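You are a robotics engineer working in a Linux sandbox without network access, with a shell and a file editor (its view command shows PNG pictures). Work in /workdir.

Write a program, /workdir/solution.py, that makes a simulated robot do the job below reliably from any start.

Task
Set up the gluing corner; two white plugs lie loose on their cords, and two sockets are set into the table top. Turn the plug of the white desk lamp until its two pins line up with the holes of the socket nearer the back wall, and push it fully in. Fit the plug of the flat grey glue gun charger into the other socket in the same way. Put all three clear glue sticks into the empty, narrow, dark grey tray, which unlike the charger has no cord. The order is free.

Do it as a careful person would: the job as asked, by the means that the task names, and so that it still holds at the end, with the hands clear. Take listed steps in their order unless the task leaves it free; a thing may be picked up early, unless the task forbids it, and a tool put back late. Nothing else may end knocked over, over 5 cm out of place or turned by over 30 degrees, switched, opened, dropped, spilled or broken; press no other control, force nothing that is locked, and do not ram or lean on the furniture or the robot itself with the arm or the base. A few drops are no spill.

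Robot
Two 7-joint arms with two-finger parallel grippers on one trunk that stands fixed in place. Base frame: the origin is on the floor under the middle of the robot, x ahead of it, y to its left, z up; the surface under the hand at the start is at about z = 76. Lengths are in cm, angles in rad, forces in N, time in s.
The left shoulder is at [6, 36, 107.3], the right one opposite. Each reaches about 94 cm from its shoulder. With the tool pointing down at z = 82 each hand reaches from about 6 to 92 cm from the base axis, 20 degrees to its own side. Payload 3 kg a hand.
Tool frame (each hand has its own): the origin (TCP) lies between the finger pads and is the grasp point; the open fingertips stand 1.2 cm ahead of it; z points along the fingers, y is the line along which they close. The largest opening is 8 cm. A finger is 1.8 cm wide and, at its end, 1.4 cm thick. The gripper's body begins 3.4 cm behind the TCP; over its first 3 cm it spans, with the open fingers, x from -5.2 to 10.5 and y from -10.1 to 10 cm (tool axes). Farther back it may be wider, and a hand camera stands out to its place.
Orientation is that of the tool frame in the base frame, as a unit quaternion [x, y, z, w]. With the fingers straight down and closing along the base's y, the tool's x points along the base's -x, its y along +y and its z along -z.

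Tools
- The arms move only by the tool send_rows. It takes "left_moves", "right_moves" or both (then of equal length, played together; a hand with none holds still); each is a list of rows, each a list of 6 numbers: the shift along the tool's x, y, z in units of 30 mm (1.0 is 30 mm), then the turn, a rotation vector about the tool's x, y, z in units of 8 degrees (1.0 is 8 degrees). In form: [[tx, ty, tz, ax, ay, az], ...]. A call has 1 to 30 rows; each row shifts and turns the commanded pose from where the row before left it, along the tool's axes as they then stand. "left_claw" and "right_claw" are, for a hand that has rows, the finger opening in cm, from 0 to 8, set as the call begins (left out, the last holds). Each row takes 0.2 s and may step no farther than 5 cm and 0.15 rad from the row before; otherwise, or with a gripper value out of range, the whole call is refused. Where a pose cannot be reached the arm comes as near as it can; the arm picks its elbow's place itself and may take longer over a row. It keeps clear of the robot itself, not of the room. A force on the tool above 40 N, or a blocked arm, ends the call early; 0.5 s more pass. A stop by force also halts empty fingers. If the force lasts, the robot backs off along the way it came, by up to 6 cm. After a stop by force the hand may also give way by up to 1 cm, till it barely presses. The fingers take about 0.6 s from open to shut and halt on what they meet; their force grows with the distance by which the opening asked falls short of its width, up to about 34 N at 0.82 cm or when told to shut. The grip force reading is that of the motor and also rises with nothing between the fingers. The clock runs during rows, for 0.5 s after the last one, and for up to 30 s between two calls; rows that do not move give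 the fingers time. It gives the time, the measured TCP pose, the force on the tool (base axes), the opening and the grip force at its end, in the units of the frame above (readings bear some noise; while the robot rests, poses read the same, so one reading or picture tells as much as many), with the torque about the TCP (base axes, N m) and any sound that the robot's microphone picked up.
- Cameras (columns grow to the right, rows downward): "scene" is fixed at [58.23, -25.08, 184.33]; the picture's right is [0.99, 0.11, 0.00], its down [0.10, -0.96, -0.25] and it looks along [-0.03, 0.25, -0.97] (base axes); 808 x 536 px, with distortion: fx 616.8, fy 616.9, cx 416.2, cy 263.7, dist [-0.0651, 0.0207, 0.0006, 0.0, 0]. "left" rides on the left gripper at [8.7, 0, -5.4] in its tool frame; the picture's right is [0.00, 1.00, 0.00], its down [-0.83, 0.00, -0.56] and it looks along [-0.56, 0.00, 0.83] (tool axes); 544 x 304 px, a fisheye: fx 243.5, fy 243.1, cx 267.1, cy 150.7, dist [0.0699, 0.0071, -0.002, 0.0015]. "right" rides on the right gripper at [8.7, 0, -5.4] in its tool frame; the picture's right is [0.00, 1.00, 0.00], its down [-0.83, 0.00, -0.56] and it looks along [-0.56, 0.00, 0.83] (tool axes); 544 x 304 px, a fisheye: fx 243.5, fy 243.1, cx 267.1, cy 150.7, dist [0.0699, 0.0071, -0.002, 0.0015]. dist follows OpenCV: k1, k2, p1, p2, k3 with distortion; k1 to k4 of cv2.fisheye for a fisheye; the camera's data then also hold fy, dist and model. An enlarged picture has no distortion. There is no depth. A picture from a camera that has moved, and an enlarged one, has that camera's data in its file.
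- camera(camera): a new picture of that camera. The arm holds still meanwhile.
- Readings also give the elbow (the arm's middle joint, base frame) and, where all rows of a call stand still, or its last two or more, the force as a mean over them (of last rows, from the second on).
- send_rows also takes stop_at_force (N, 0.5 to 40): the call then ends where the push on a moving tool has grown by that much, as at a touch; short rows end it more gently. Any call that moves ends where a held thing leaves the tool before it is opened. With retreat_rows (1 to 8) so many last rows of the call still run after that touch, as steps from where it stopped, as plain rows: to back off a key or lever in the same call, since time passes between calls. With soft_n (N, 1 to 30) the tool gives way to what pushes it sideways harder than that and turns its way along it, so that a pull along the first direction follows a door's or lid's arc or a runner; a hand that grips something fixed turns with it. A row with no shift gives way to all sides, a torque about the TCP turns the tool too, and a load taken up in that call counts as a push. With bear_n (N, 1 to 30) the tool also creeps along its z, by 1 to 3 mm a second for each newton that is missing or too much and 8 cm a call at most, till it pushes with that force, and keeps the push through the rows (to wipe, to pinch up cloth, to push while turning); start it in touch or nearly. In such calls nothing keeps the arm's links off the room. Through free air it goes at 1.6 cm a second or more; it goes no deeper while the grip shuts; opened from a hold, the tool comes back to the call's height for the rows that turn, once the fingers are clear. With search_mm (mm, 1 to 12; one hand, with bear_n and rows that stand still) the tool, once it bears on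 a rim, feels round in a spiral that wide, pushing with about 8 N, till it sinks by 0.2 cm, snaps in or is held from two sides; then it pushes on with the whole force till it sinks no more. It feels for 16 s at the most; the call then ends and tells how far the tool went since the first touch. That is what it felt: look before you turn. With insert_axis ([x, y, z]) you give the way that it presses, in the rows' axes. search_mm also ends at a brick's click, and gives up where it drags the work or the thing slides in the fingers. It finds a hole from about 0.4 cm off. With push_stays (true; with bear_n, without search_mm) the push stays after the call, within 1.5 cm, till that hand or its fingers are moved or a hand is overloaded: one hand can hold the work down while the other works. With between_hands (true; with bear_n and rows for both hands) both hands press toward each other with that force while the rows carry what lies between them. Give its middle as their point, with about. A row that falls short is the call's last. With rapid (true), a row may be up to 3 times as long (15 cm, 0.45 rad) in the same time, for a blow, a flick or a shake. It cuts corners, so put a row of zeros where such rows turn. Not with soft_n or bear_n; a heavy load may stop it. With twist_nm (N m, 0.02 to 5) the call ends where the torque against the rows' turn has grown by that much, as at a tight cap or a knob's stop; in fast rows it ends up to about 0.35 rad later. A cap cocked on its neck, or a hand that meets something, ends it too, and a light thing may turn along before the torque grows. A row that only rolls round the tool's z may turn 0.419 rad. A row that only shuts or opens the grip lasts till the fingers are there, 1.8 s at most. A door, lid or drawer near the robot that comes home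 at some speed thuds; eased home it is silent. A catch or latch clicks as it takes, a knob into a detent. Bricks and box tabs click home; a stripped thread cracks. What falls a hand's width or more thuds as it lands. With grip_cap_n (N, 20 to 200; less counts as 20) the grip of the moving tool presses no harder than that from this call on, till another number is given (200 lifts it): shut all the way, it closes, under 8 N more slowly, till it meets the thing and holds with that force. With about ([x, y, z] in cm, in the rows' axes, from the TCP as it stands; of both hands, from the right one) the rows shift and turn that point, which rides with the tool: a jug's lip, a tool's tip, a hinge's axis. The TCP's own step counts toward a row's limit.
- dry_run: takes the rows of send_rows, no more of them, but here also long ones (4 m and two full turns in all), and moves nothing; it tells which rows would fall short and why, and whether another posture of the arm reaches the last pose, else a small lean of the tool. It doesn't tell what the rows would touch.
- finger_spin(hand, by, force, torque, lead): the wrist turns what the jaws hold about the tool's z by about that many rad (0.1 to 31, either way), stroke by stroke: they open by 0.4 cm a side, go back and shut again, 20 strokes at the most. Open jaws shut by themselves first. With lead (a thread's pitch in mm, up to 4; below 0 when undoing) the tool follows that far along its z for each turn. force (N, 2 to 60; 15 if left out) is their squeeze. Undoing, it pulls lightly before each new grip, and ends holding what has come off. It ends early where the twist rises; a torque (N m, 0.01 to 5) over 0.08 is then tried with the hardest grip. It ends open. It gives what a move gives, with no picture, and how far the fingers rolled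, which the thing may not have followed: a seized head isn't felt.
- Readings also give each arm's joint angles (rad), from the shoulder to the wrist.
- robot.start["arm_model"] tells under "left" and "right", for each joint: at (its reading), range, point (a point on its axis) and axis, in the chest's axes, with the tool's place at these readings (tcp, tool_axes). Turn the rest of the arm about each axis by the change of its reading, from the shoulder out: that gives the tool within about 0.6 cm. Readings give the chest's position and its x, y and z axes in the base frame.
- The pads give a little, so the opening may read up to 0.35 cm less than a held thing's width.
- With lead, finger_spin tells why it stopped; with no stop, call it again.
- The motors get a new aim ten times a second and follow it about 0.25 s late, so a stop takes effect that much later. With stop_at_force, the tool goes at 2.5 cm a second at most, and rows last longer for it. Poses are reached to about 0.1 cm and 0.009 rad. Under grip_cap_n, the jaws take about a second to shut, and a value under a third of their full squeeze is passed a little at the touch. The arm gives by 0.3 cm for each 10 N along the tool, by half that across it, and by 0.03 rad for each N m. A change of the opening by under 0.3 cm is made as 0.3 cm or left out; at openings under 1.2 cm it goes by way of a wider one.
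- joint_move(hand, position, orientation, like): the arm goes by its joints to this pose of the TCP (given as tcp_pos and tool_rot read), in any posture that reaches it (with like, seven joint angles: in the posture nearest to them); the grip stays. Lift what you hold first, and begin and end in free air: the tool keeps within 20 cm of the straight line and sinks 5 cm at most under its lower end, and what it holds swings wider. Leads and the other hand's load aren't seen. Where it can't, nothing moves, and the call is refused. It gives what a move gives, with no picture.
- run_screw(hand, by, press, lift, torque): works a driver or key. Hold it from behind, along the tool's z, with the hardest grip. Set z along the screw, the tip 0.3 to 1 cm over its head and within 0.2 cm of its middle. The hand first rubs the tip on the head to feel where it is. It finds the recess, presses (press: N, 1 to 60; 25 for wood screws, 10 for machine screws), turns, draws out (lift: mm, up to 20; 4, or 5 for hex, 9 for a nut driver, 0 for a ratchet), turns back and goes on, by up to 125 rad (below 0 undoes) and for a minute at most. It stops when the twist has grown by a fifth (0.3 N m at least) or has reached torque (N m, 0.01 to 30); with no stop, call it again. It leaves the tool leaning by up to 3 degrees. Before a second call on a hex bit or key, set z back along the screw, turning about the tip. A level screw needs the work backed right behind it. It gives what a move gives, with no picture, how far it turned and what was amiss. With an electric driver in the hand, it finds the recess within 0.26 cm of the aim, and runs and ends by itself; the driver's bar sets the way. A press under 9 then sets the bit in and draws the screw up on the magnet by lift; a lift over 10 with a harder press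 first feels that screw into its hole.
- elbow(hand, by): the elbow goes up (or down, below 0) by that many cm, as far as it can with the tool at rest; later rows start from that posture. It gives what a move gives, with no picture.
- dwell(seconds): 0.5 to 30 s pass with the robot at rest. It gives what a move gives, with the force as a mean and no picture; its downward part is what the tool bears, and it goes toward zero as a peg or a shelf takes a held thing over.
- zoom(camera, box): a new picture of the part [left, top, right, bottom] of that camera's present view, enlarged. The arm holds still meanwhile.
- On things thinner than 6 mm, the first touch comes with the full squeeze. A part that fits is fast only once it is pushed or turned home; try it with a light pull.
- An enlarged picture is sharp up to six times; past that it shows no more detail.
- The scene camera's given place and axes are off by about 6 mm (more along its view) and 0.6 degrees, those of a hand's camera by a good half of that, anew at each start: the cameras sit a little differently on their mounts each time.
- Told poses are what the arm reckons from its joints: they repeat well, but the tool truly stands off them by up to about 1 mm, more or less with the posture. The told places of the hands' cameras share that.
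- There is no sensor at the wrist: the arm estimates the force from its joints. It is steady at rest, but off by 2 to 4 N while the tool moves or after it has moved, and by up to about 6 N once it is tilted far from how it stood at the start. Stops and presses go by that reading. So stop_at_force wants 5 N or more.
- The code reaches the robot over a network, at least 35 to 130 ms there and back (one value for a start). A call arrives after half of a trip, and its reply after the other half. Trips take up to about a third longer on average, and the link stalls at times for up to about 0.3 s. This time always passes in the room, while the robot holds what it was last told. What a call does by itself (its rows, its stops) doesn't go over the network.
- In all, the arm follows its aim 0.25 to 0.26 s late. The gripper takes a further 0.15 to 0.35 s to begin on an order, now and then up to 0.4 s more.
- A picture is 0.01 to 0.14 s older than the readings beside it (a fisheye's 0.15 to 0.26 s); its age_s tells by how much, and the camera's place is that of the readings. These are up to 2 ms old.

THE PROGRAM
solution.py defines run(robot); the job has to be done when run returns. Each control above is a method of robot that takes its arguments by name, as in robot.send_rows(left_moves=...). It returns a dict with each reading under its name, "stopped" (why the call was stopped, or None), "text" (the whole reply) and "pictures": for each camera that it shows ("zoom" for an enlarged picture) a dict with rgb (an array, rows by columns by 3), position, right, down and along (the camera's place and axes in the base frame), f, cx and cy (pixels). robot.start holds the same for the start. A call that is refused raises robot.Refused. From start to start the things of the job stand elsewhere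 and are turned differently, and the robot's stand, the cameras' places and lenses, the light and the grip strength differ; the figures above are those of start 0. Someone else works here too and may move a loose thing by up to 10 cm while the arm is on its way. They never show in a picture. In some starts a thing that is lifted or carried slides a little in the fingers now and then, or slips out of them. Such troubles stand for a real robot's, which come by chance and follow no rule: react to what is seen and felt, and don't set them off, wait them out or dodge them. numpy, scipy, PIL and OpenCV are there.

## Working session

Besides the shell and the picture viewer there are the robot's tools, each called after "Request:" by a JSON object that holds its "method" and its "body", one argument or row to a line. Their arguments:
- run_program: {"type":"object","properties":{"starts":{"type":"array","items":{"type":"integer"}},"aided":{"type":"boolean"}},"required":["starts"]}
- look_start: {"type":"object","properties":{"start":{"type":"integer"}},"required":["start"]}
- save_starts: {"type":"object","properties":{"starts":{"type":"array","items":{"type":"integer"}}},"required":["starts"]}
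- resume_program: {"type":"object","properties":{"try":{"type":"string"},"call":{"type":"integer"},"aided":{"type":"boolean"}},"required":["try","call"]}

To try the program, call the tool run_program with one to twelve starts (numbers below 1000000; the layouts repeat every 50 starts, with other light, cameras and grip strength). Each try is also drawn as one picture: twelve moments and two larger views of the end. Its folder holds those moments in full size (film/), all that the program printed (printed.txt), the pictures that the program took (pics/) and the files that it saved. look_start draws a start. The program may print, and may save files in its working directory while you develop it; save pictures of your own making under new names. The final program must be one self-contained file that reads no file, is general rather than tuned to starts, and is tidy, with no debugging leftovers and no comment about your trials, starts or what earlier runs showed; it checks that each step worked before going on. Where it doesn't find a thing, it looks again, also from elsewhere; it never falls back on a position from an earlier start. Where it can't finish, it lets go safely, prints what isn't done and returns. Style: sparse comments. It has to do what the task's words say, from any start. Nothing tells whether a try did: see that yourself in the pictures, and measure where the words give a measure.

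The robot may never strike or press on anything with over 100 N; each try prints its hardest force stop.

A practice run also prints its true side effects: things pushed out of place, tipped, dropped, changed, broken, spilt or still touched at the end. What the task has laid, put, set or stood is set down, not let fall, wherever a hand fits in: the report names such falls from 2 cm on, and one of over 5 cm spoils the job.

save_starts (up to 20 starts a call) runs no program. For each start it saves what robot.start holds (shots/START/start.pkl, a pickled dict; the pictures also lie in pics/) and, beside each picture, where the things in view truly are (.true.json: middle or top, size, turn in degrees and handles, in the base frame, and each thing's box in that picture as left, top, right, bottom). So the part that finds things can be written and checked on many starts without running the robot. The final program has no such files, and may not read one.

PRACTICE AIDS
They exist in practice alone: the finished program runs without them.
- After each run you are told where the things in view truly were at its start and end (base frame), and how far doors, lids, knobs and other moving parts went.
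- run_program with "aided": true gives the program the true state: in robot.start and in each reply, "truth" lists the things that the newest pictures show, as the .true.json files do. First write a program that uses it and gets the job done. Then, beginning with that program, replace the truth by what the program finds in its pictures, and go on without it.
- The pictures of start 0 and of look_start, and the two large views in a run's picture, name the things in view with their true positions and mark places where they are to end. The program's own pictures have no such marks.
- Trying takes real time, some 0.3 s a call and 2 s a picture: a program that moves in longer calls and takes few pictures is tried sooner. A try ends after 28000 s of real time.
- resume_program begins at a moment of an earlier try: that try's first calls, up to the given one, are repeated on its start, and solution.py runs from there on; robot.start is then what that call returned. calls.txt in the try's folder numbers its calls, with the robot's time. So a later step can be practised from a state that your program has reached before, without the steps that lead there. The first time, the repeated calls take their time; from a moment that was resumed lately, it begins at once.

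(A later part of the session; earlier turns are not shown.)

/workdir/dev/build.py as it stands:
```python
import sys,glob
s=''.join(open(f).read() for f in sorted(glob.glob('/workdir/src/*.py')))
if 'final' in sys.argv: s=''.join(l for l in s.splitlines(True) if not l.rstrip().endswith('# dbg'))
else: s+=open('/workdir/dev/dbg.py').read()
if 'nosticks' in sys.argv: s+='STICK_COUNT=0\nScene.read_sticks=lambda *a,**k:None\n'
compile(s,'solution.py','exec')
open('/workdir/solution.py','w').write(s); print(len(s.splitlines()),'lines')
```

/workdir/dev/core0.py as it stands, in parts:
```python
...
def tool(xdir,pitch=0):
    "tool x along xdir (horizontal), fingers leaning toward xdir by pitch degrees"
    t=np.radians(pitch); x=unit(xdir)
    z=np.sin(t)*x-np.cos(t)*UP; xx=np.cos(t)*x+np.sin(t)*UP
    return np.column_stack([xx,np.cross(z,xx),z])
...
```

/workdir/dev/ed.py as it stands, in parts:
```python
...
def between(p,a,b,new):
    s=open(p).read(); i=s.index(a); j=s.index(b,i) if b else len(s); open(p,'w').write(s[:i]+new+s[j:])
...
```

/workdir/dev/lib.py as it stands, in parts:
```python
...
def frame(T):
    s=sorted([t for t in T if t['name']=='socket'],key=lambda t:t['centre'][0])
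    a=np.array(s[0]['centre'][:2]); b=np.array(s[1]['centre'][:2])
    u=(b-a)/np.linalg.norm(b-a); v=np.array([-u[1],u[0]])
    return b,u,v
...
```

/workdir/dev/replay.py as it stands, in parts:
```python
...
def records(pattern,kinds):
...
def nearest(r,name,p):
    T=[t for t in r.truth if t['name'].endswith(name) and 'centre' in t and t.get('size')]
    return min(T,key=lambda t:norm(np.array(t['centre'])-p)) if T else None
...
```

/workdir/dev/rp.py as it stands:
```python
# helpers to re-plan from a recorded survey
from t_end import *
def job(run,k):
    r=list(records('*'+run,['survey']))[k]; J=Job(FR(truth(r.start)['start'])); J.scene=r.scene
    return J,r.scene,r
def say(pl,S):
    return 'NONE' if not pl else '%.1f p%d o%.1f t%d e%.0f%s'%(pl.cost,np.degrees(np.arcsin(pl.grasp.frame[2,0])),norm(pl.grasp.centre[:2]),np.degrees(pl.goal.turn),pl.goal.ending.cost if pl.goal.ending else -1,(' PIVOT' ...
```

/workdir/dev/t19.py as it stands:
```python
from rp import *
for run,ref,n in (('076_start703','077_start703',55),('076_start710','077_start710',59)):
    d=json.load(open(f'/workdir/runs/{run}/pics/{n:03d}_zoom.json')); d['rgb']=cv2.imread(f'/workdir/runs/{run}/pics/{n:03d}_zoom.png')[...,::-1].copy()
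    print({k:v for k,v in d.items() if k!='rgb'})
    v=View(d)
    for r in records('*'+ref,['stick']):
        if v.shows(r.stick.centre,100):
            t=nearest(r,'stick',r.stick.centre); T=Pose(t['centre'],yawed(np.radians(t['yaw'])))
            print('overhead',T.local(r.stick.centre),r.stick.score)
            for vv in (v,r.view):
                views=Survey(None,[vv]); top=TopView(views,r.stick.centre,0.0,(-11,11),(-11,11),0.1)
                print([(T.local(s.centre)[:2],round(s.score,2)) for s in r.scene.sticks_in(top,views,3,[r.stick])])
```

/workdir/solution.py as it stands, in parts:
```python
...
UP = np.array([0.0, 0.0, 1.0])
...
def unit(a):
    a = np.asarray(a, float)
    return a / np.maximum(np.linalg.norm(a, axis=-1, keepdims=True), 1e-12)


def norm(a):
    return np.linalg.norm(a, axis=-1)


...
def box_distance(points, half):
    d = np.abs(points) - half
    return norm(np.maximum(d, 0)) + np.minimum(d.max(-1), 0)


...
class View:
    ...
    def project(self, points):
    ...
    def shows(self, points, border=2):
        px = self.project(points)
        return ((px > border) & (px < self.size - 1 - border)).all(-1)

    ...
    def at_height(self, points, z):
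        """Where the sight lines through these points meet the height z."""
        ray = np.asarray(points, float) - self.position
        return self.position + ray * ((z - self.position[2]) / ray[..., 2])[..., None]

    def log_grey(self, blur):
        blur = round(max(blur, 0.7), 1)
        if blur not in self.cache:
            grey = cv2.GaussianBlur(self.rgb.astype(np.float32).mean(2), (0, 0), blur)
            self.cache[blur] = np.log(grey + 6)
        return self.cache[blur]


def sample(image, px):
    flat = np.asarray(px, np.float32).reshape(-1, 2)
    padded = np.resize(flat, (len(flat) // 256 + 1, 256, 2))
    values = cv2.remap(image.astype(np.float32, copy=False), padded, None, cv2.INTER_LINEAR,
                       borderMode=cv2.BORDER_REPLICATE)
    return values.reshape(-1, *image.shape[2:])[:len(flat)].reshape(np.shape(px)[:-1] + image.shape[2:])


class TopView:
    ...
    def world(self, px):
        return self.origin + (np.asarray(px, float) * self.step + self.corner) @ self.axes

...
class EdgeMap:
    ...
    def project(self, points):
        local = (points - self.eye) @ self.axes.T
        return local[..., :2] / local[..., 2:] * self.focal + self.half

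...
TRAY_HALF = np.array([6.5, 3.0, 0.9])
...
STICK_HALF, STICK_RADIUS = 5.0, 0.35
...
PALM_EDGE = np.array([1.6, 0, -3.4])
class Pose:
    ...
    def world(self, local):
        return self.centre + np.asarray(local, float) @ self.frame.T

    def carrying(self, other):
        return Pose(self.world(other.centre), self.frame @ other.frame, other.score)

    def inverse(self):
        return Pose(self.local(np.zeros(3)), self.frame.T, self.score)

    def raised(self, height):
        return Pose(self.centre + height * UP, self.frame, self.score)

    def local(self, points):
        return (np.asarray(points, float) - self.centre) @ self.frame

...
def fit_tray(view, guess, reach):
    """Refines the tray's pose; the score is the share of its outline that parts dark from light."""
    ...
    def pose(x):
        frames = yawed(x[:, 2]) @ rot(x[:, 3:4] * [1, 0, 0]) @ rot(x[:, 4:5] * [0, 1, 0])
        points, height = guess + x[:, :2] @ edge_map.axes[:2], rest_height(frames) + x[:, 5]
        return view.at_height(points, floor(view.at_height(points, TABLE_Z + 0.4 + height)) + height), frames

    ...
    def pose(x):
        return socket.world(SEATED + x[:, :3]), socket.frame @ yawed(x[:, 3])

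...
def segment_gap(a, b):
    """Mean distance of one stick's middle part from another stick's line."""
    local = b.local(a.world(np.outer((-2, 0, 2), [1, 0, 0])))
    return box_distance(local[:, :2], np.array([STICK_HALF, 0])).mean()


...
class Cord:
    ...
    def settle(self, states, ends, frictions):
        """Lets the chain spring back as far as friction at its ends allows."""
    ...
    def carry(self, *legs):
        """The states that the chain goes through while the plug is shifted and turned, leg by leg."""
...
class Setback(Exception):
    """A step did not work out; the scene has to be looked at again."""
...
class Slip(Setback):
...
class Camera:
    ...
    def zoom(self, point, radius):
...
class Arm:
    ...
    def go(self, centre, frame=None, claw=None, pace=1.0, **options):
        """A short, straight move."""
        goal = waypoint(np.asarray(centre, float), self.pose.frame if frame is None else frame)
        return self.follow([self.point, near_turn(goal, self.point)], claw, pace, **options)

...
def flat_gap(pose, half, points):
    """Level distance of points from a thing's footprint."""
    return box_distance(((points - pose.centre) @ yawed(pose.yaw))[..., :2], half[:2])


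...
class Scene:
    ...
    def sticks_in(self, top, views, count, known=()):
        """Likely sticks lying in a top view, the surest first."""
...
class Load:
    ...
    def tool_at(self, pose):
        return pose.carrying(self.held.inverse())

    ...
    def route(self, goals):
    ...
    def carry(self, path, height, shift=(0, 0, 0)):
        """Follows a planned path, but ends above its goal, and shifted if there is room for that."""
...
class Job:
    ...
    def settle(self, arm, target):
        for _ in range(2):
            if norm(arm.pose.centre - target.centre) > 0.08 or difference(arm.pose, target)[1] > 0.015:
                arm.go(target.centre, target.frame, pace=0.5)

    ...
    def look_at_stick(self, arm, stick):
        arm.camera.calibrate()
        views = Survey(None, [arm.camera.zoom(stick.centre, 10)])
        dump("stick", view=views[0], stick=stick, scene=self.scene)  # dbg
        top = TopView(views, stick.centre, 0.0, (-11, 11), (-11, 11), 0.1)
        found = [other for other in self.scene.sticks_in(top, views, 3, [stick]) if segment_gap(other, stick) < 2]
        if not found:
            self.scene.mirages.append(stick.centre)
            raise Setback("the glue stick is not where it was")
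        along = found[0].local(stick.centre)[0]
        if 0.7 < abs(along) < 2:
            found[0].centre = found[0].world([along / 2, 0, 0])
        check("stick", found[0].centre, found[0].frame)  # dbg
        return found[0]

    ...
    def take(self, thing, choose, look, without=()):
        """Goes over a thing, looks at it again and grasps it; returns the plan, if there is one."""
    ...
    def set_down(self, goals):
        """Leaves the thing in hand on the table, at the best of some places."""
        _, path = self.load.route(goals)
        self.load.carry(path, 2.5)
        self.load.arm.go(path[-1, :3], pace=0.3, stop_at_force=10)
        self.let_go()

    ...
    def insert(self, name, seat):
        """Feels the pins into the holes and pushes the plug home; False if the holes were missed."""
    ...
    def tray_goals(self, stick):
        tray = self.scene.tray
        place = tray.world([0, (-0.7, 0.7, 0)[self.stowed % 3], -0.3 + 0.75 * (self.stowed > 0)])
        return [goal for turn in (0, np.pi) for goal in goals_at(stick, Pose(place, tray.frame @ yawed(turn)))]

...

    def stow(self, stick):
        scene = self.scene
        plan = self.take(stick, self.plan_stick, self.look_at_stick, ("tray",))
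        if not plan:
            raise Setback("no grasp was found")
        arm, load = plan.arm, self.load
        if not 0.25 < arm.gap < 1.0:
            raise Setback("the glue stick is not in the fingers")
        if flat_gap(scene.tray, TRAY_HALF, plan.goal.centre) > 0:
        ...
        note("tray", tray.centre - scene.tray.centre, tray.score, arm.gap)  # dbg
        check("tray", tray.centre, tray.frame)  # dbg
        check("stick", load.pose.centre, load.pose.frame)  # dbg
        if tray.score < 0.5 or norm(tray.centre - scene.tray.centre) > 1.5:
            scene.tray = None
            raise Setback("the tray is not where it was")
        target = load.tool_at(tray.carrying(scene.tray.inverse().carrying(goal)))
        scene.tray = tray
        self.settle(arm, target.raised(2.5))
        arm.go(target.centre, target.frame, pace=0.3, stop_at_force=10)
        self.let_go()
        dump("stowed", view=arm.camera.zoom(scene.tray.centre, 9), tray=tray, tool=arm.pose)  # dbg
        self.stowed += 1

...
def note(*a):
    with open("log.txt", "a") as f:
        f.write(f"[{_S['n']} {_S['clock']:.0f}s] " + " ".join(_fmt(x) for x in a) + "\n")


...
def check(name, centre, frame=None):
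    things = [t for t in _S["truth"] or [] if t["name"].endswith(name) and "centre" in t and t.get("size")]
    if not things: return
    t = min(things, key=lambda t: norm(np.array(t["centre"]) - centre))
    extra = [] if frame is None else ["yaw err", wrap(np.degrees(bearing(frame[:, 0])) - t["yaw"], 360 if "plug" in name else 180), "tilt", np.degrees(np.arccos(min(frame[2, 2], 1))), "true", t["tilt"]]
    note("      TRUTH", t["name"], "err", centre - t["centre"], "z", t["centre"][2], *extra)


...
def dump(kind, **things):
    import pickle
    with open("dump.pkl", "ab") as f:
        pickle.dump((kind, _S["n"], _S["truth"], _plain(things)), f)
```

View /workdir/dev/a.png

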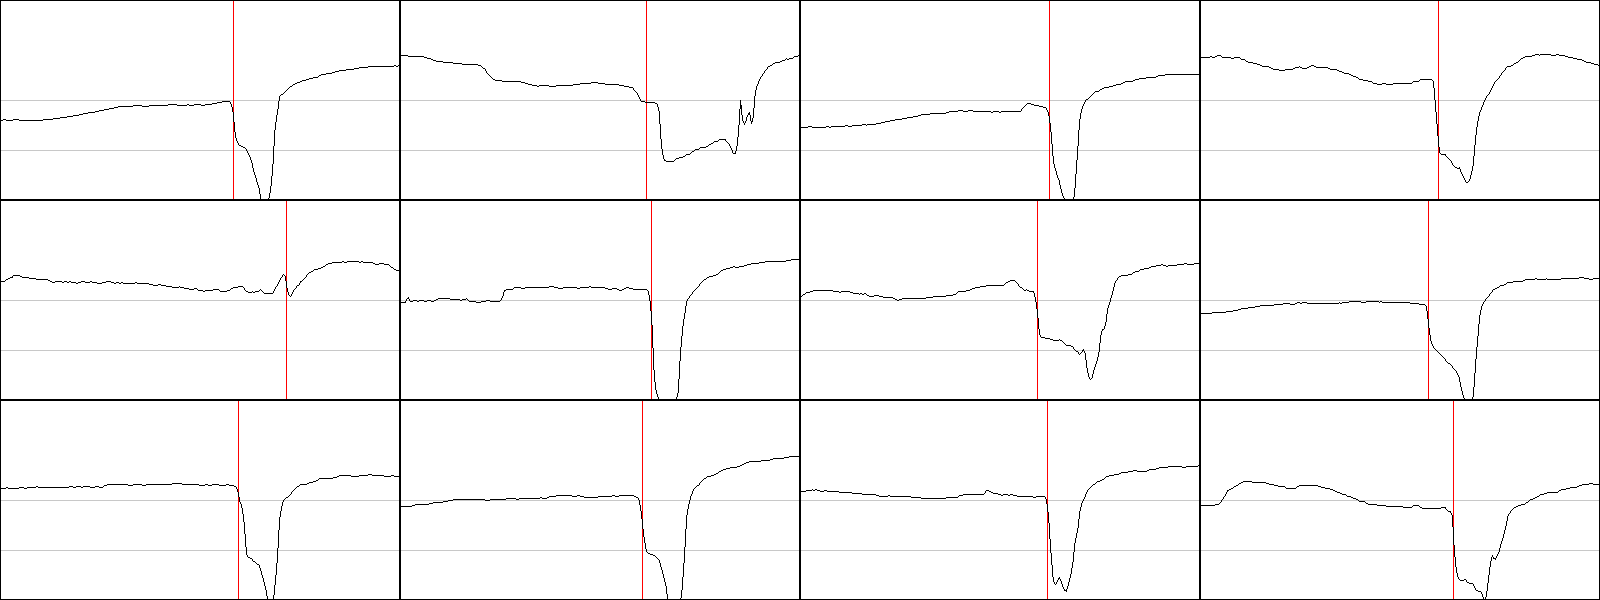

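```bash
cd /workdir/dev && python3 t19.py 2>&1 | cut -c1-200 | grep -v "^{"; cd ..; cat dev/sl.sh dev/sum.sh; dev/sl.sh 077_start705 | cut -c1-170 | head -120
```

```text
overhead [0.61 0.07 0.05] 1.0
[(array([1.72, 0.11]), np.float32(0.58))]
[(array([1.22, 0.37]), 1.0), (array([1.18, 0.34]), 1.0)]
overhead [0.21 0.19 0.05] 0.90044826
[(array([-6.22,  0.06]), np.float32(0.8))]
[(array([0.26, 0.14]), np.float32(0.5))]
#!/bin/bash
# sl.sh RUN : short log
f=$(ls -d /workdir/runs/$1*| head -1)/log.txt
grep "STEP\|SETBACK\|\] plan\|\] tug\|\] pinch\|TRUTH craft\|stopped\|leant\|\] pivoted\|\] pressed\|\] end \|plug seen${2:+\|$2}" $f | grep -v "stopped.*touch\|stopped.*stop_at" | sed 's/      TRUTH craft lamp plug/ T/; s/      TRUTH glue gun charger plug/ Tc/; s/stopped: stopped in//; s/(right hand): the force on the tool//; s/ [0-9]*s\]/]/; s/plan right/plan/' | cut -c1-120
#!/bin/bash
# sum.sh BATCH: steps and setbacks of each run
for d in /workdir/runs/$1*; do echo "== $(basename $d): $(grep "STEP\|SETBACK\|\] pivot \|passed its limit\|left the tool\|press lean\|searched" $d/log.txt | sed 's/^\[\([0-9]*\) [0-9]*s\] */\1:/; s/STEP //; s/SETBACK /!/; s/stopped:.*limit at \([0-9]*\) N.*/\1N/; s/stopped:.*left the tool.*/SLIP/; s/pivot tilt.*/pivot/; s/press lean.*/press/' | tr '\n' ' ')"; grep -h "Not done\|Giving\|Error" $d/printed.txt; done
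[15]  T err [-0.50 0.15 0.23] z 78.00 yaw err 0.34 tilt 11.10 true 25
[16] STEP sticks
[16] plan 1.62 grasp [0.00 0.00 1.27] 30.00 skew 0.00 goal [-63.11 38.79 -0.20] turn 59.63
[18] plan 1.31 grasp [0.00 0.00 1.27] 30.00 skew 0.00 goal [-63.11 38.79 -0.20] turn 59.63
[29] plan left 1.23 grasp [0.00 0.00 1.27] 30.00 skew 0.00 goal [-63.57 37.83 0.55] turn -21.84
[33] plan left 1.00 grasp [0.00 0.00 1.27] 30.00 skew 0.00 goal [-63.57 37.83 0.55] turn -21.84
[44] plan left 1.31 grasp [0.00 0.00 1.27] 30.00 skew 0.00 goal [-62.54 38.19 0.55] turn -24.14
[46] plan left 1.06 grasp [0.00 0.00 1.27] 30.00 skew 0.00 goal [-62.54 38.19 0.55] turn -24.14
[65]  T err [-0.50 0.15 0.26] z 78.00 yaw err 0.45 tilt 11.21 true 25
[66] STEP charger
[66] plan 0.87 grasp [0.00 0.00 0.70] 0.00 skew 0.00 goal [-19.50 -0.00 1.20] turn 103.10
[68] plug seen [0.41 -0.38 -0.05] 0.51 7.23
[68] plan 0.40 grasp [0.00 0.00 0.70] 0.00 skew 0.00 goal [-19.50 -0.00 1.20] turn 103.33
[91] end 1.82 [2.60 0.95 7.46] True
[101]  T err [-0.40 -0.15 0.18] z 78.00 yaw err -0.84 tilt 8.17 true 24
[101] STEP lamp
[101] plan 13.21 grasp [-0.00 -0.60 0.55] 39.00 skew -11.00 goal [-0.26 -0.00 1.19] turn 13.44
[103] plug seen [0.13 0.01 -0.22] 0.56 22.47
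[103]  T err [-0.04 -0.11 0.02] z 78.00 yaw err -0.14 tilt 22.47 true 24
[103] plan 15.48 grasp [-0.00 -1.10 0.42] 10.00 skew -22.00 goal [-6.39 -0.00 1.99] turn 14.35
[107]  T err [-2.05 0.88 -0.09] z 78.00 yaw err -8.88 tilt 18.08 true 24
[109]  T err [-2.53 1.39 -0.42] z 80.30 yaw err -5.57 tilt 16.72 true 22
[110] SETBACK the thing cannot be carried there in this grasp
[123]  T err [-0.52 -0.29 0.01] z 78.20 yaw err -1.74 tilt 7.28 true 32
[123] STEP lamp
[123] plan 8.08 grasp [-0.00 -1.10 0.42] 45.00 skew 0.00 goal [0.00 0.00 1.20] turn 2.91
[125] plug seen [0.05 0.07 -0.17] 0.40 30.09
[125]  T err [-0.07 -0.10 -0.04] z 78.20 yaw err 0.16 tilt 30.09 true 32
[125] plan 11.35 grasp [-0.00 -1.10 0.42] 0.00 skew 0.00 goal [-6.39 -0.00 1.99] turn 2.14
[129]  T err [-0.00 -0.06 0.10] z 78.10 yaw err -0.01 tilt 30.38 true 31
[131]  T err [0.02 -0.13 0.08] z 80.60 yaw err -0.28 tilt 31.80 true 31
[133]  T err [-0.00 -0.07 -0.01] z 80.10 yaw err -0.46 tilt 28.96 true 28
[135] pivoted [-12.92 -3.07 1.62] [-0.26 0.02 0.05] lean [27.17 33.68] rel [0.46 -49.78 -0.57]
[138]  T err [0.12 -0.12 -0.08] z 81.00 yaw err -0.15 tilt 8.14 true 19
[142]  T err [-0.06 -0.07 0.01] z 82.20 yaw err -0.55 tilt 6.50 true 6
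[144]  T err [-0.15 -0.09 -0.07] z 85.20 yaw err -0.61 tilt 8.08 true 6
[151] SETBACK the thing cannot be carried there in this grasp
[158]  T err [-0.64 -0.76 0.27] z 78.10 yaw err -14.01 tilt 20.41 true 38
[158] STEP lamp
[158] plan 18.61 grasp [-0.00 -1.10 0.42] 18.00 skew 0.00 goal [-5.72 -0.00 2.26] turn 9.69
[160] plug seen [0.25 0.14 -0.23] 0.36 37.21
[160]  T err [-0.00 0.01 0.18] z 78.10 yaw err -0.49 tilt 37.21 true 38
[160] plan 18.24 grasp [-0.00 -1.10 0.42] -10.00 skew 0.00 goal [-6.39 -0.00 1.99] turn 11.31
[162] plug seen [-0.06 -0.03 -0.22] 0.47 38.32
[162]  T err [-0.04 -0.02 -0.03] z 78.10 yaw err -1.04 tilt 38.32 true 38
[162] plan 20.63 grasp [-0.00 -0.60 0.55] -10.00 skew 0.00 goal [-6.39 -0.00 1.99] turn 12.73
[166]  T err [0.01 -0.12 0.03] z 78.10 yaw err -0.49 tilt 38.19 true 38
[168]  T err [-0.03 -0.09 0.04] z 80.60 yaw err -0.62 tilt 39.32 true 38
[170]  T err [-0.04 -0.09 -0.00] z 80.00 yaw err -0.18 tilt 26.56 true 27
[172] pivoted [-12.88 -2.19 0.95] [-0.30 0.04 0.06] lean [17.38 33.68] rel [-0.07 -57.17 -0.71]
[175]  T err [0.09 -0.08 0.01] z 81.10 yaw err -0.50 tilt 9.22 true 16
[179]  T err [-0.03 -0.12 -0.09] z 82.80 yaw err -0.31 tilt 1.37 true 1
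[181]  T err [-0.04 -0.12 -0.01] z 80.60 yaw err -0.17 tilt 2.96 true 1
[185]     row 7  changed by as much as was asked; the commanded pose now l
[185]    text: the right forearm leant on something, up to 22 N
[186]     row 4 (right hand): the arm was blocked; the commanded pose is now the measured one
[186]    text: the right forearm leant on something, up to 26 N
[187]  T err [-0.06 -0.13 -0.00] z 78.60 yaw err -0.53 tilt 1.60 true 0
[187] end 0.45 [-2.98 -1.75 -1.79] False
[188]    text: the right forearm leant on something, up to 4 N
[189]  T err [-0.15 -0.13 -0.14] z 81.50 yaw err -0.53 tilt 4.16 true 0
[193]  T err [-0.25 -0.15 -0.13] z 82.90 yaw err -0.03 tilt 5.36 true 1
[195]  T err [-0.21 -0.05 -0.20] z 80.70 yaw err -0.33 tilt 6.79 true 0
[198]     row 7  changed by as much as was asked; the commanded pose now l
[198]    text: the right forearm leant on something, up to 7 N
[199]     row 2 (right hand): the arm was blocked (forearm on something outside); the commanded pose is now t
[199]    text: the right forearm leant on something, up to 53 N
[200]    text: the right forearm leant on something, up to 27 N
[201]     row 2 (right hand): the arm was blocked; the commanded pose is now the measured one
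[201]    text: the right forearm leant on something, up to 36 N
[202]  T err [-0.13 -0.14 0.08] z 78.60 yaw err -0.51 tilt 4.79 true 2
[202] end 0.37 [-3.75 -2.47 -1.52] False
[203]    text: the right forearm leant on something, up to 8 N
[204]  T err [-0.20 -0.14 -0.09] z 81.50 yaw err -0.45 tilt 5.31 true 2
[205] SETBACK the thing cannot be carried there in this grasp
[208]     row 3  changed by as much as was asked; the commanded pose now l
[208]    text: the right forearm leant on something, up to 11 N
[209]    text: the right forearm leant on something, up to 9 N
[210]    text: the right forearm leant on something, up to 10 N
[223]  T err [-0.13 -0.21 0.30] z 78.70 yaw err -0.87 tilt 17.80 true 19
[223] STEP lamp
[223] plan 17.23 grasp [-0.00 -1.10 0.42] 25.00 skew 0.00 goal [-5.72 -0.00 2.26] turn -6.09
[225] plug seen [0.07 0.05 -0.36] 0.29 18.71
[225]  T err [-0.12 -0.06 -0.06] z 78.70 yaw err -1.06 tilt 18.71 true 19
[225] plan 16.75 grasp [-0.00 -1.10 0.42] 32.00 skew 0.00 goal [-5.00 -0.00 2.35] turn -4.25
[229]  T err [-0.07 -0.14 0.00] z 78.80 yaw err -0.38 tilt 14.82 true 17
[231]  T err [-0.08 -0.12 -0.04] z 81.20 yaw err 0.11 tilt 17.41 true 17
[233]  T err [-0.05 -0.05 0.04] z 80.30 yaw err -0.73 tilt 2.13 true 1
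[235] pivoted [-14.76 -3.32 0.69] [-0.37 0.02 0.01] lean [31.28 33.68] rel [-1.19 -18.83 -1.09]
[238]  T err [-0.02 -0.07 0.10] z 81.10 yaw err -0.39 tilt 17.56 true 18
[242]  T err [-0.08 -0.05 0.03] z 82.10 yaw err -0.04 tilt 6.23 true 5
[244]  T err [-0.11 -0.10 -0.02] z 80.50 yaw err -0.43 tilt 7.10 true 5
[249]     row 6  changed by as much as was asked; the commanded pose now l
[250]     row 2 (right hand): it sank and bears again, or is held from two sides; the commanded pose is now t
[256]  T err [-0.09 -0.09 0.08] z 77.80 yaw err 0.06 tilt 3.99 true 2
[256] end 1.18 [9.07 1.53 -1.29] False
[272] pressed [0.01 0.05 0.44] False
[275]  T err [-0.13 0.01 0.04] z 77.50 yaw err 0.25 tilt 0.00 true 2
[283]  T err [-0.03 -0.23 -0.07] z 77.50 yaw err -0.06 tilt 0.00 true 2
[283] SETBACK the cord cannot be reached
[289]  T err [0.01 -0.23 -0.15] z 77.50 yaw err 0.48 tilt 0.00 true 2
[289] STEP lamp
[289] plan 32.84 grasp [0.54 -2.03 0.50] 42.00 skew 0.00 goal [-12.00 0.62 2.20] turn -90.00
[292] plug seen [-0.11 0.07 0.15] 0.43 0.00
[292]  T err [-0.10 -0.17 -0.01] z 77.50 yaw err -0.02 tilt 0.00 true 2
[292] plan 32.61 grasp [0.54 -2.03 0.50] 42.00 skew 0.00 goal [-12.11 0.69 2.20] turn -90.00
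[308]  T err [-0.24 -0.12 0.09] z 78.10 yaw err -2.02 tilt 12.41 true 7
[308] STEP lamp
[308] plan 28.53 grasp [2.10 0.00 0.50] 32.00 skew 0.00 goal [-11.52 1.92 2.14] turn -60.00
[311] plug seen [0.17 0.04 0.15] 0.46 7.18
[311]  T err [-0.07 0.01 0.22] z 78.10 yaw err -1.00 tilt 7.18 true 7
[311] plan 24.79 grasp [2.03 -0.54 0.50] 32.00 skew 0.00 goal [-11.35 1.95 2.18] turn -60.00
[327]  T err [-0.16 -0.22 0.04] z 78.10 yaw err -3.47 tilt 17.04 true 11
[327] STEP lamp
[327] plan 44.84 grasp [-0.00 -1.10 0.42] 18.00 skew 0.00 goal [-5.72 -0.00 2.26] turn 38.44
[329] plug seen [0.10 0.04 -0.08] 0.56 11.90
[329]  T err [-0.05 -0.06 -0.06] z 78.10 yaw err -0.55 tilt 11.90 true 11
[329] plan 43.30 grasp [0.00 0.00 0.40] 32.00 skew 0.00 goal [-11.73 0.50 2.13] turn -60.00
[331] plug seen [-0.06 -0.00 0.09] 0.53 9.69
[331]  T err [-0.13 -0.02 0.02] z 78.10 yaw err -0.34 tilt 9.69 true 11
```

```bash
cd /workdir && cp -r src dev/src_bak_077 && python3 - <<'EOF'
import sys; sys.path.insert(0,'dev'); from ed import *
s=open(E).read()
s+='''def stick_overhang(looks, tray, way):
    """How far a held stick lies along itself from where it is thought to, by one of its ends before the dark tray."""
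    along = np.arange(-4.5, 4.5, 0.05)
    line = np.stack(np.broadcast_arrays(way * (STICK_HALF + along[:, None]), np.linspace(-0.2, 0.2, 5), 0), -1)
    floor = tray.world(np.mgrid[-6:6:25j, -2.5:2.5:11j, :1].T)
    shades = []
    for view, stick in looks:
        grey, points = view.log_grey(1.0), stick.world(line)
        behind = tray.local(view.at_height(points, tray.centre[2]))
        seen = view.shows(points) & (box_distance(behind[..., :2], TRAY_HALF[:2]) < 0.2)
        shade = sample(grey, view.project(points)) - np.median(sample(grey, view.project(floor)))
        shades.append(np.where(seen, shade, np.nan))
    shade = np.median(np.fmin.reduce(shades), 1).clip(0, 0.6)
    drops = np.nan_to_num(np.convolve(shade, np.repeat([-0.25, 0, 0.25], [4, 5, 4]), "valid"))
    return way * along[drops.argmax() + 8] if drops.max() > 0.12 else None


'''
open(E,'w').write(s)
sub(J,'''        found = [other for other in self.scene.sticks_in(top, views, 3, [stick]) if segment_gap(other, stick) < 2]
''','''        found = [other for other in self.scene.sticks_in(top, views, 3, [stick])
                 if segment_gap(other, stick) < 2 and norm(other.centre - stick.centre) < 3.5]
''')
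between(J,'''    def stow(self, stick):''','''        self.settle(arm, target.raised(2.5))''','''    def over_tray(self):
        """Brings the stick over the tray and looks at both; returns the tool's pose for laying it in."""
        scene, load, arm = self.scene, self.load, self.load.arm
        goal, path = load.route(self.tray_goals(load.pose))
        planned, place = load.tool_at(goal), scene.tray.inverse().carrying(goal)
        aside = np.copysign(1.2, -place.centre[1]) * scene.tray.frame[:, 1]
        load.carry(path, 3.5, aside - 4 * unit(planned.frame[:, 0] * [1, 1, 0]))
        first = arm.camera.zoom(load.pose.centre, 9), load.pose
        arm.go(planned.centre + 3.5 * UP, planned.frame, pace=0.5)
        view = arm.camera.zoom(scene.tray.centre, 11)
        dump("tray", view=view, tray=scene.tray, tool=arm.pose, held=load.held, scene=scene, first=first)  # dbg
        view.size[1] = min(view.size[1], view.project(arm.pose.world(PALM_EDGE))[1])
        tray = fit_tray(view, scene.tray, (4, 2))
        note("tray", tray.centre - scene.tray.centre, tray.score, arm.gap)  # dbg
        check("tray", tray.centre, tray.frame)  # dbg
        check("stick", load.pose.centre, load.pose.frame)  # dbg
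        if tray.score < 0.5 or norm(tray.centre - scene.tray.centre) > 1.5:
            scene.tray = None
            raise Setback("the tray is not where it was")
        scene.tray = tray
        overhang = stick_overhang([first, (view, load.pose)], tray, np.sign(load.held.frame[0, 0]))
        note("overhang", overhang)  # dbg
        if arm.gap < 0.25:
            raise Slip("the glue stick slipped out")
        if overhang is None and self.failures["sticks"] < 2:
            raise Setback("the glue stick's end is not seen")
        load.held.centre = load.held.world([overhang or 0, 0, 0])
        check("stick", load.pose.centre, load.pose.frame)  # dbg
        return load.tool_at(tray.carrying(place))

    def stow(self, stick):
        plan = self.take(stick, self.plan_stick, self.look_at_stick, ("tray",))
        if not plan:
            raise Setback("no grasp was found")
        arm = plan.arm
        if not 0.25 < arm.gap < 1.0:
            raise Setback("the glue stick is not in the fingers")
        if flat_gap(self.scene.tray, TRAY_HALF, plan.goal.centre) > 0:
            return self.set_down([plan.goal])
        self.load.held.centre[1] = 0
        target = self.over_tray()
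''')
sub(J,'''dump("stowed", view=arm.camera.zoom(scene.tray.centre, 9), tray=tray, tool=arm.pose)''','''dump("stowed", view=arm.camera.zoom(self.scene.tray.centre, 9), tray=self.scene.tray, tool=arm.pose)''')
EOF
python3 dev/build.py && cat >> solution.py <<'EOF'

_look = Job.look_at_stick
_errs = iter([2.8, -2.8, 1.5] + [0] * 20)
def _l(self, arm, stick):
    s = _look(self, arm, stick); s.centre = s.world([next(_errs), 0, 0]); return s
Job.look_at_stick = _l
_steps = Job.steps
Job.steps = lambda self: [s for s in _steps(self) if s[1] == "sticks"]
EOF
cd dev && cat > t22.py <<'EOF'
from rp import *
for r in records(sys.argv[1],['tray']):
    p=r.tool.carrying(r.held); t=nearest(r,'stick',p.centre)
    looks=[(r.view,p)]+([tuple(r.first)] if hasattr(r,'first') else [])
    o=stick_overhang(looks,r.tray,np.sign(r.held.frame[0,0]))
    print(r.run,'true %.2f'%p.local(t['centre'])[0],o and round(o,2))
EOF
python3 t22.py '077*'
```

```text
2796 lines
077_start701 true 0.27 0.1
077_start701 true 0.09 0.5
077_start701 true 0.18 0.2
077_start703 true 0.13 0.15
077_start703 true -1.24 None
077_start703 true -0.22 -0.25
077_start705 true 0.18 0.1
077_start705 true -0.44 -0.3
077_start705 true -0.15 0.05
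077_start710 true -0.03 0.05
077_start710 true -0.12 -0.2
077_start710 true 0.29 0.3
```

Request:
{"method": "run_program", "body": {
  "starts": [703,710,701],
  "aided": true
}}

```text
start 703: the program ran to its end; ended at 150 s after 85 calls; force stops 0; side effects: none; picture: runs/078_start703/film.png
truly, at the start (base frame, cm): glue gun charger plug middle [66.4, -6.9, 78.1], turned 128.0 degrees; socket middle [68.7, -32.6, 75.8], turned -137.0 degrees; craft lamp plug middle [78.1, -16.7, 78.1], turned 52.0 degrees; socket middle [82.1, -46.8, 75.8], turned -137.0 degrees; hot glue stick middle [72.2, 40.5, 76.3], turned 71.0 degrees; glue stick tray top [59.8, 6.8, 76.2], turned -80.0 degrees; hot glue stick middle [39.4, -5.5, 76.3], turned 43.0 degrees; hot glue stick middle [64.2, 19.5, 76.3], turned 16.0 degrees; glue gun charger middle [72.6, -24.9, 77.6], turned 100.0 degrees; polishing cloth middle [40.8, -55.7, 88.3], its own corners [[41.5, -37.4, 88.3], [23.1, -54.2, 88.3], [39.9, -73.1, 88.3], [58.3, -56.3, 88.4]], 100% lying open; glue stick tray middle [59.8, 6.8, 76.9], turned -80.0 degrees; spray paint button middle [64.3, -61.5, 104.4], slid to -0.0 (shut 0.0, open 0.2); silver spray paint middle [64.3, -61.5, 95.8], turned -137.0 degrees; glue gun charger cord middle [71.1, -9.9, 76.9]; glue gun switch middle [92.5, 40.7, 89.1], slid to 0.0 (shut 0.0, open 0.7); glue gun trigger middle [91.1, 39.3, 83.6], slid to -0.0 (shut 0.0, open 0.8)
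truly, at the end (base frame, cm): glue gun charger plug middle [66.4, -6.9, 78.1], turned 128.0 degrees; socket middle [68.7, -32.6, 75.8], turned -137.0 degrees; craft lamp plug middle [78.1, -16.7, 78.1], turned 52.0 degrees; socket middle [82.1, -46.8, 75.8], turned -137.0 degrees; hot glue stick middle [58.1, 6.8, 76.6], turned 99.0 degrees; glue stick tray top [60.2, 7.0, 76.2], turned -82.0 degrees; hot glue stick middle [61.7, 7.4, 76.6], turned 101.0 degrees; hot glue stick middle [60.2, 7.2, 76.6], turned 101.0 degrees; polishing cloth middle [40.8, -55.7, 88.3], its own corners [[41.5, -37.4, 88.3], [23.1, -54.2, 88.3], [39.9, -73.1, 88.3], [58.3, -56.3, 88.4]], 100% lying open; spray bottle middle [53.4, -70.4, 101.5], turned -137.0 degrees; spray paint button middle [64.3, -61.5, 104.4], slid to -0.0 (shut 0.0, open 0.2); silver spray paint middle [64.3, -61.5, 95.8], turned -137.0 degrees; acrylic ice crystal middle [40.0, -83.2, 104.5], turned -173.0 degrees; thread spool middle [40.2, -83.2, 98.6], turned 23.0 degrees; second left findings cabinet drawer middle [42.1, -85.3, 105.5], slid to 0.0 (shut 0.0, open 12.5); acrylic ice crystal middle [42.6, -85.7, 104.5], turned 162.0 degrees
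truly, parts that move: spray paint button slides from 0 (shut) to 2 (open) mm: -0 at the start, -0 to -0 on the way, -0 at the end; glue gun switch slides from 0 (shut) to 7 (open) mm: 0 at the start, 0 to 0 on the way, 0 at the end; glue gun trigger slides from 0 (shut) to 8 (open) mm: -0 at the start, -0 to -0 on the way, -0 at the end; top craft chest drawer slides from 0 (shut) to 343 (open) mm: 0 at the start, 0 to 0 on the way, 0 at the end; second left findings cabinet drawer slides from 0 (shut) to 125 (open) mm: 0 at the start, 0 to 0 on the way, 0 at the end
Not done: the lamp's plug is not in its socket
Not done: the charger's plug is not in its socket

start 710: the program ran to its end; ended at 332 s after 186 calls; force stops 0; side effects: none; picture: runs/078_start710/film.png
truly, at the start (base frame, cm): glue gun charger plug middle [47.0, -16.9, 78.1], turned 170.0 degrees; socket middle [76.5, -25.2, 75.8], turned -88.0 degrees; craft lamp plug middle [76.5, -0.7, 78.1], turned 33.0 degrees; socket middle [96.0, -24.6, 75.8], turned -88.0 degrees; hot glue stick middle [44.4, 22.9, 76.3], turned 52.0 degrees; glue stick tray top [26.1, -3.8, 76.2], turned -73.0 degrees; hot glue stick middle [57.0, -33.4, 76.3], turned 180.0 degrees; hot glue stick middle [41.7, -8.4, 76.3], turned 59.0 degrees; glue gun charger middle [58.9, -1.7, 77.0], turned -159.0 degrees; silicone glue mat middle [58.7, 16.7, 76.1], turned -86.0 degrees; glue gun charger cord middle [50.7, -9.9, 77.1]; glue stick tray middle [26.1, -3.8, 76.9], turned -73.0 degrees; cordless glue gun middle [37.3, 37.2, 82.4], turned -88.0 degrees; lamp arm middle [85.7, 21.8, 117.2], turned to -60.0 degrees (shut -60.0, open 60.0)
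truly, at the end (base frame, cm): glue gun charger plug middle [47.0, -16.9, 78.1], turned 170.0 degrees; socket middle [76.5, -25.2, 75.8], turned -88.0 degrees; craft lamp plug middle [76.5, -0.7, 78.1], turned 33.0 degrees; socket middle [96.0, -24.6, 75.8], turned -88.0 degrees; hot glue stick middle [27.1, -3.8, 76.6], turned 107.0 degrees; glue stick tray top [26.5, -3.6, 76.2], turned -73.0 degrees; hot glue stick middle [57.0, -33.4, 76.3], turned 180.0 degrees; hot glue stick middle [24.5, 0.9, 77.8], turned 107.0 degrees; glue gun switch middle [37.2, 41.0, 89.1], slid to 0.0 (shut 0.0, open 0.7); glue gun trigger middle [37.2, 39.1, 83.6], slid to -0.0 (shut 0.0, open 0.8); cordless glue gun middle [37.3, 37.2, 82.4], turned -88.0 degrees; three-stone rhinestone strip middle [51.2, 56.2, 76.1], turned -142.0 degrees; jewelled butterfly candle holder middle [58.7, 51.5, 77.8], turned 156.0 degrees; four-stone rhinestone strip middle [54.3, 57.1, 76.1], turned 108.0 degrees; four-stone rhinestone strip middle [54.8, 57.3, 76.1], turned 106.0 degrees; four-stone rhinestone strip middle [53.6, 59.0, 76.1], turned 108.0 degrees
truly, parts that move: lamp arm turns from -60 (shut) to 60 (open) degrees: -60 at the start, -60 to -60 on the way, -60 at the end; spray paint button slides from 0 (shut) to 2 (open) mm: -0 at the start, -0 to -0 on the way, -0 at the end; lamp key slides from 0 (shut) to 2 (open) mm: -0 at the start, -0 to -0 on the way, -0 at the end; glue gun switch slides from 0 (shut) to 7 (open) mm: 0 at the start, 0 to 0 on the way, 0 at the end; glue gun trigger slides from 0 (shut) to 8 (open) mm: -0 at the start, -0 to -0 on the way, -0 at the end
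Setback (sticks): the glue stick is not where it was
Setback (sticks): the glue stick is not where it was
Setback (sticks): the glue stick is not where it was
Setback (sticks): the glue stick is not where it was
Setback (sticks): the glue stick is not where it was
Setback (sticks): the glue stick is not where it was
Setback (sticks): the glue stick is not where it was
Not done: the lamp's plug is not in its socket
Not done: the charger's plug is not in its socket
Not done: not all glue sticks are in the tray

start 701: the program ran to its end; ended at 128 s after 77 calls; force stops 0; side effects: none; picture: runs/078_start701/film.png
truly, at the start (base frame, cm): glue gun charger plug middle [60.4, -2.7, 78.1], turned -10.0 degrees; socket middle [79.6, -22.7, 75.8], turned -131.0 degrees; craft lamp plug middle [95.3, -23.3, 78.1], turned -178.0 degrees; socket middle [94.3, -35.6, 75.8], turned -131.0 degrees; hot glue stick middle [81.7, 26.8, 76.3], turned 104.0 degrees; glue stick tray top [68.2, 33.5, 76.2], turned -127.0 degrees; hot glue stick middle [55.3, -4.5, 76.3], turned 150.0 degrees; hot glue stick middle [58.1, 24.2, 76.3], turned -74.0 degrees; polishing cloth middle [54.0, -48.3, 88.3], its own corners [[53.0, -30.0, 88.3], [36.3, -48.5, 88.3], [54.8, -65.7, 88.3], [71.5, -47.2, 88.4]], 100% lying open; spray paint button middle [78.0, -51.9, 104.4], slid to -0.0 (shut 0.0, open 0.2); glue stick tray middle [68.2, 33.5, 76.9], turned -127.0 degrees; spray bottle trigger middle [70.4, -59.0, 110.5], turned to -0.0 degrees (shut 0.0, open 20.0); silver spray paint middle [78.0, -51.9, 95.8], turned -131.0 degrees; spray bottle middle [68.0, -61.7, 101.5], turned -131.0 degrees; glue gun charger cord middle [66.7, -7.5, 77.1]
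truly, at the end (base frame, cm): glue gun charger plug middle [60.2, -2.8, 78.1], turned -8.0 degrees; socket middle [79.6, -22.7, 75.8], turned -131.0 degrees; craft lamp plug middle [95.3, -23.3, 78.1], turned -178.0 degrees; socket middle [94.3, -35.6, 75.8], turned -131.0 degrees; hot glue stick middle [69.0, 33.1, 76.6], turned 53.0 degrees; glue stick tray top [68.4, 33.7, 76.2], turned -128.0 degrees; hot glue stick middle [68.3, 33.8, 76.5], turned -128.0 degrees; hot glue stick middle [66.7, 34.8, 76.6], turned -125.0 degrees; polishing cloth middle [54.0, -48.3, 88.3], its own corners [[53.0, -30.0, 88.3], [36.3, -48.5, 88.3], [54.8, -65.7, 88.3], [71.5, -47.2, 88.4]], 100% lying open; spray bottle middle [68.0, -61.7, 101.5], turned -131.0 degrees; thread spool middle [56.0, -75.7, 98.6], turned 29.0 degrees; top craft chest drawer middle [43.1, -63.8, 74.9], slid to 0.0 (shut 0.0, open 34.3); thread spool middle [56.0, -75.7, 91.3], turned -131.0 degrees; third left findings cabinet drawer middle [58.1, -77.6, 98.2], slid to 0.0 (shut 0.0, open 12.5); thread spool middle [49.6, -83.0, 98.6], turned 69.0 degrees; bottom left findings cabinet drawer middle [58.1, -77.6, 90.9], slid to 0.0 (shut 0.0, open 12.5)
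truly, parts that move: spray paint button slides from 0 (shut) to 2 (open) mm: -0 at the start, -0 to -0 on the way, -0 at the end; spray bottle trigger turns from 0 (shut) to 20 (open) degrees: -0 at the start, -0 to -0 on the way, -0 at the end; lamp key slides from 0 (shut) to 2 (open) mm: -0 at the start, -0 to -0 on the way, -0 at the end; top craft chest drawer slides from 0 (shut) to 343 (open) mm: 0 at the start, 0 to 0 on the way, 0 at the end; glue gun trigger slides from 0 (shut) to 8 (open) mm: -0 at the start, -0 to -0 on the way, -0 at the end; third left findings cabinet drawer slides from 0 (shut) to 125 (open) mm: 0 at the start, 0 to 0 on the way, 0 at the end; bottom left findings cabinet drawer slides from 0 (shut) to 125 (open) mm: 0 at the start, 0 to 0 on the way, 0 at the end
Not done: the lamp's plug is not in its socket
Not done: the charger's plug is not in its socket
```

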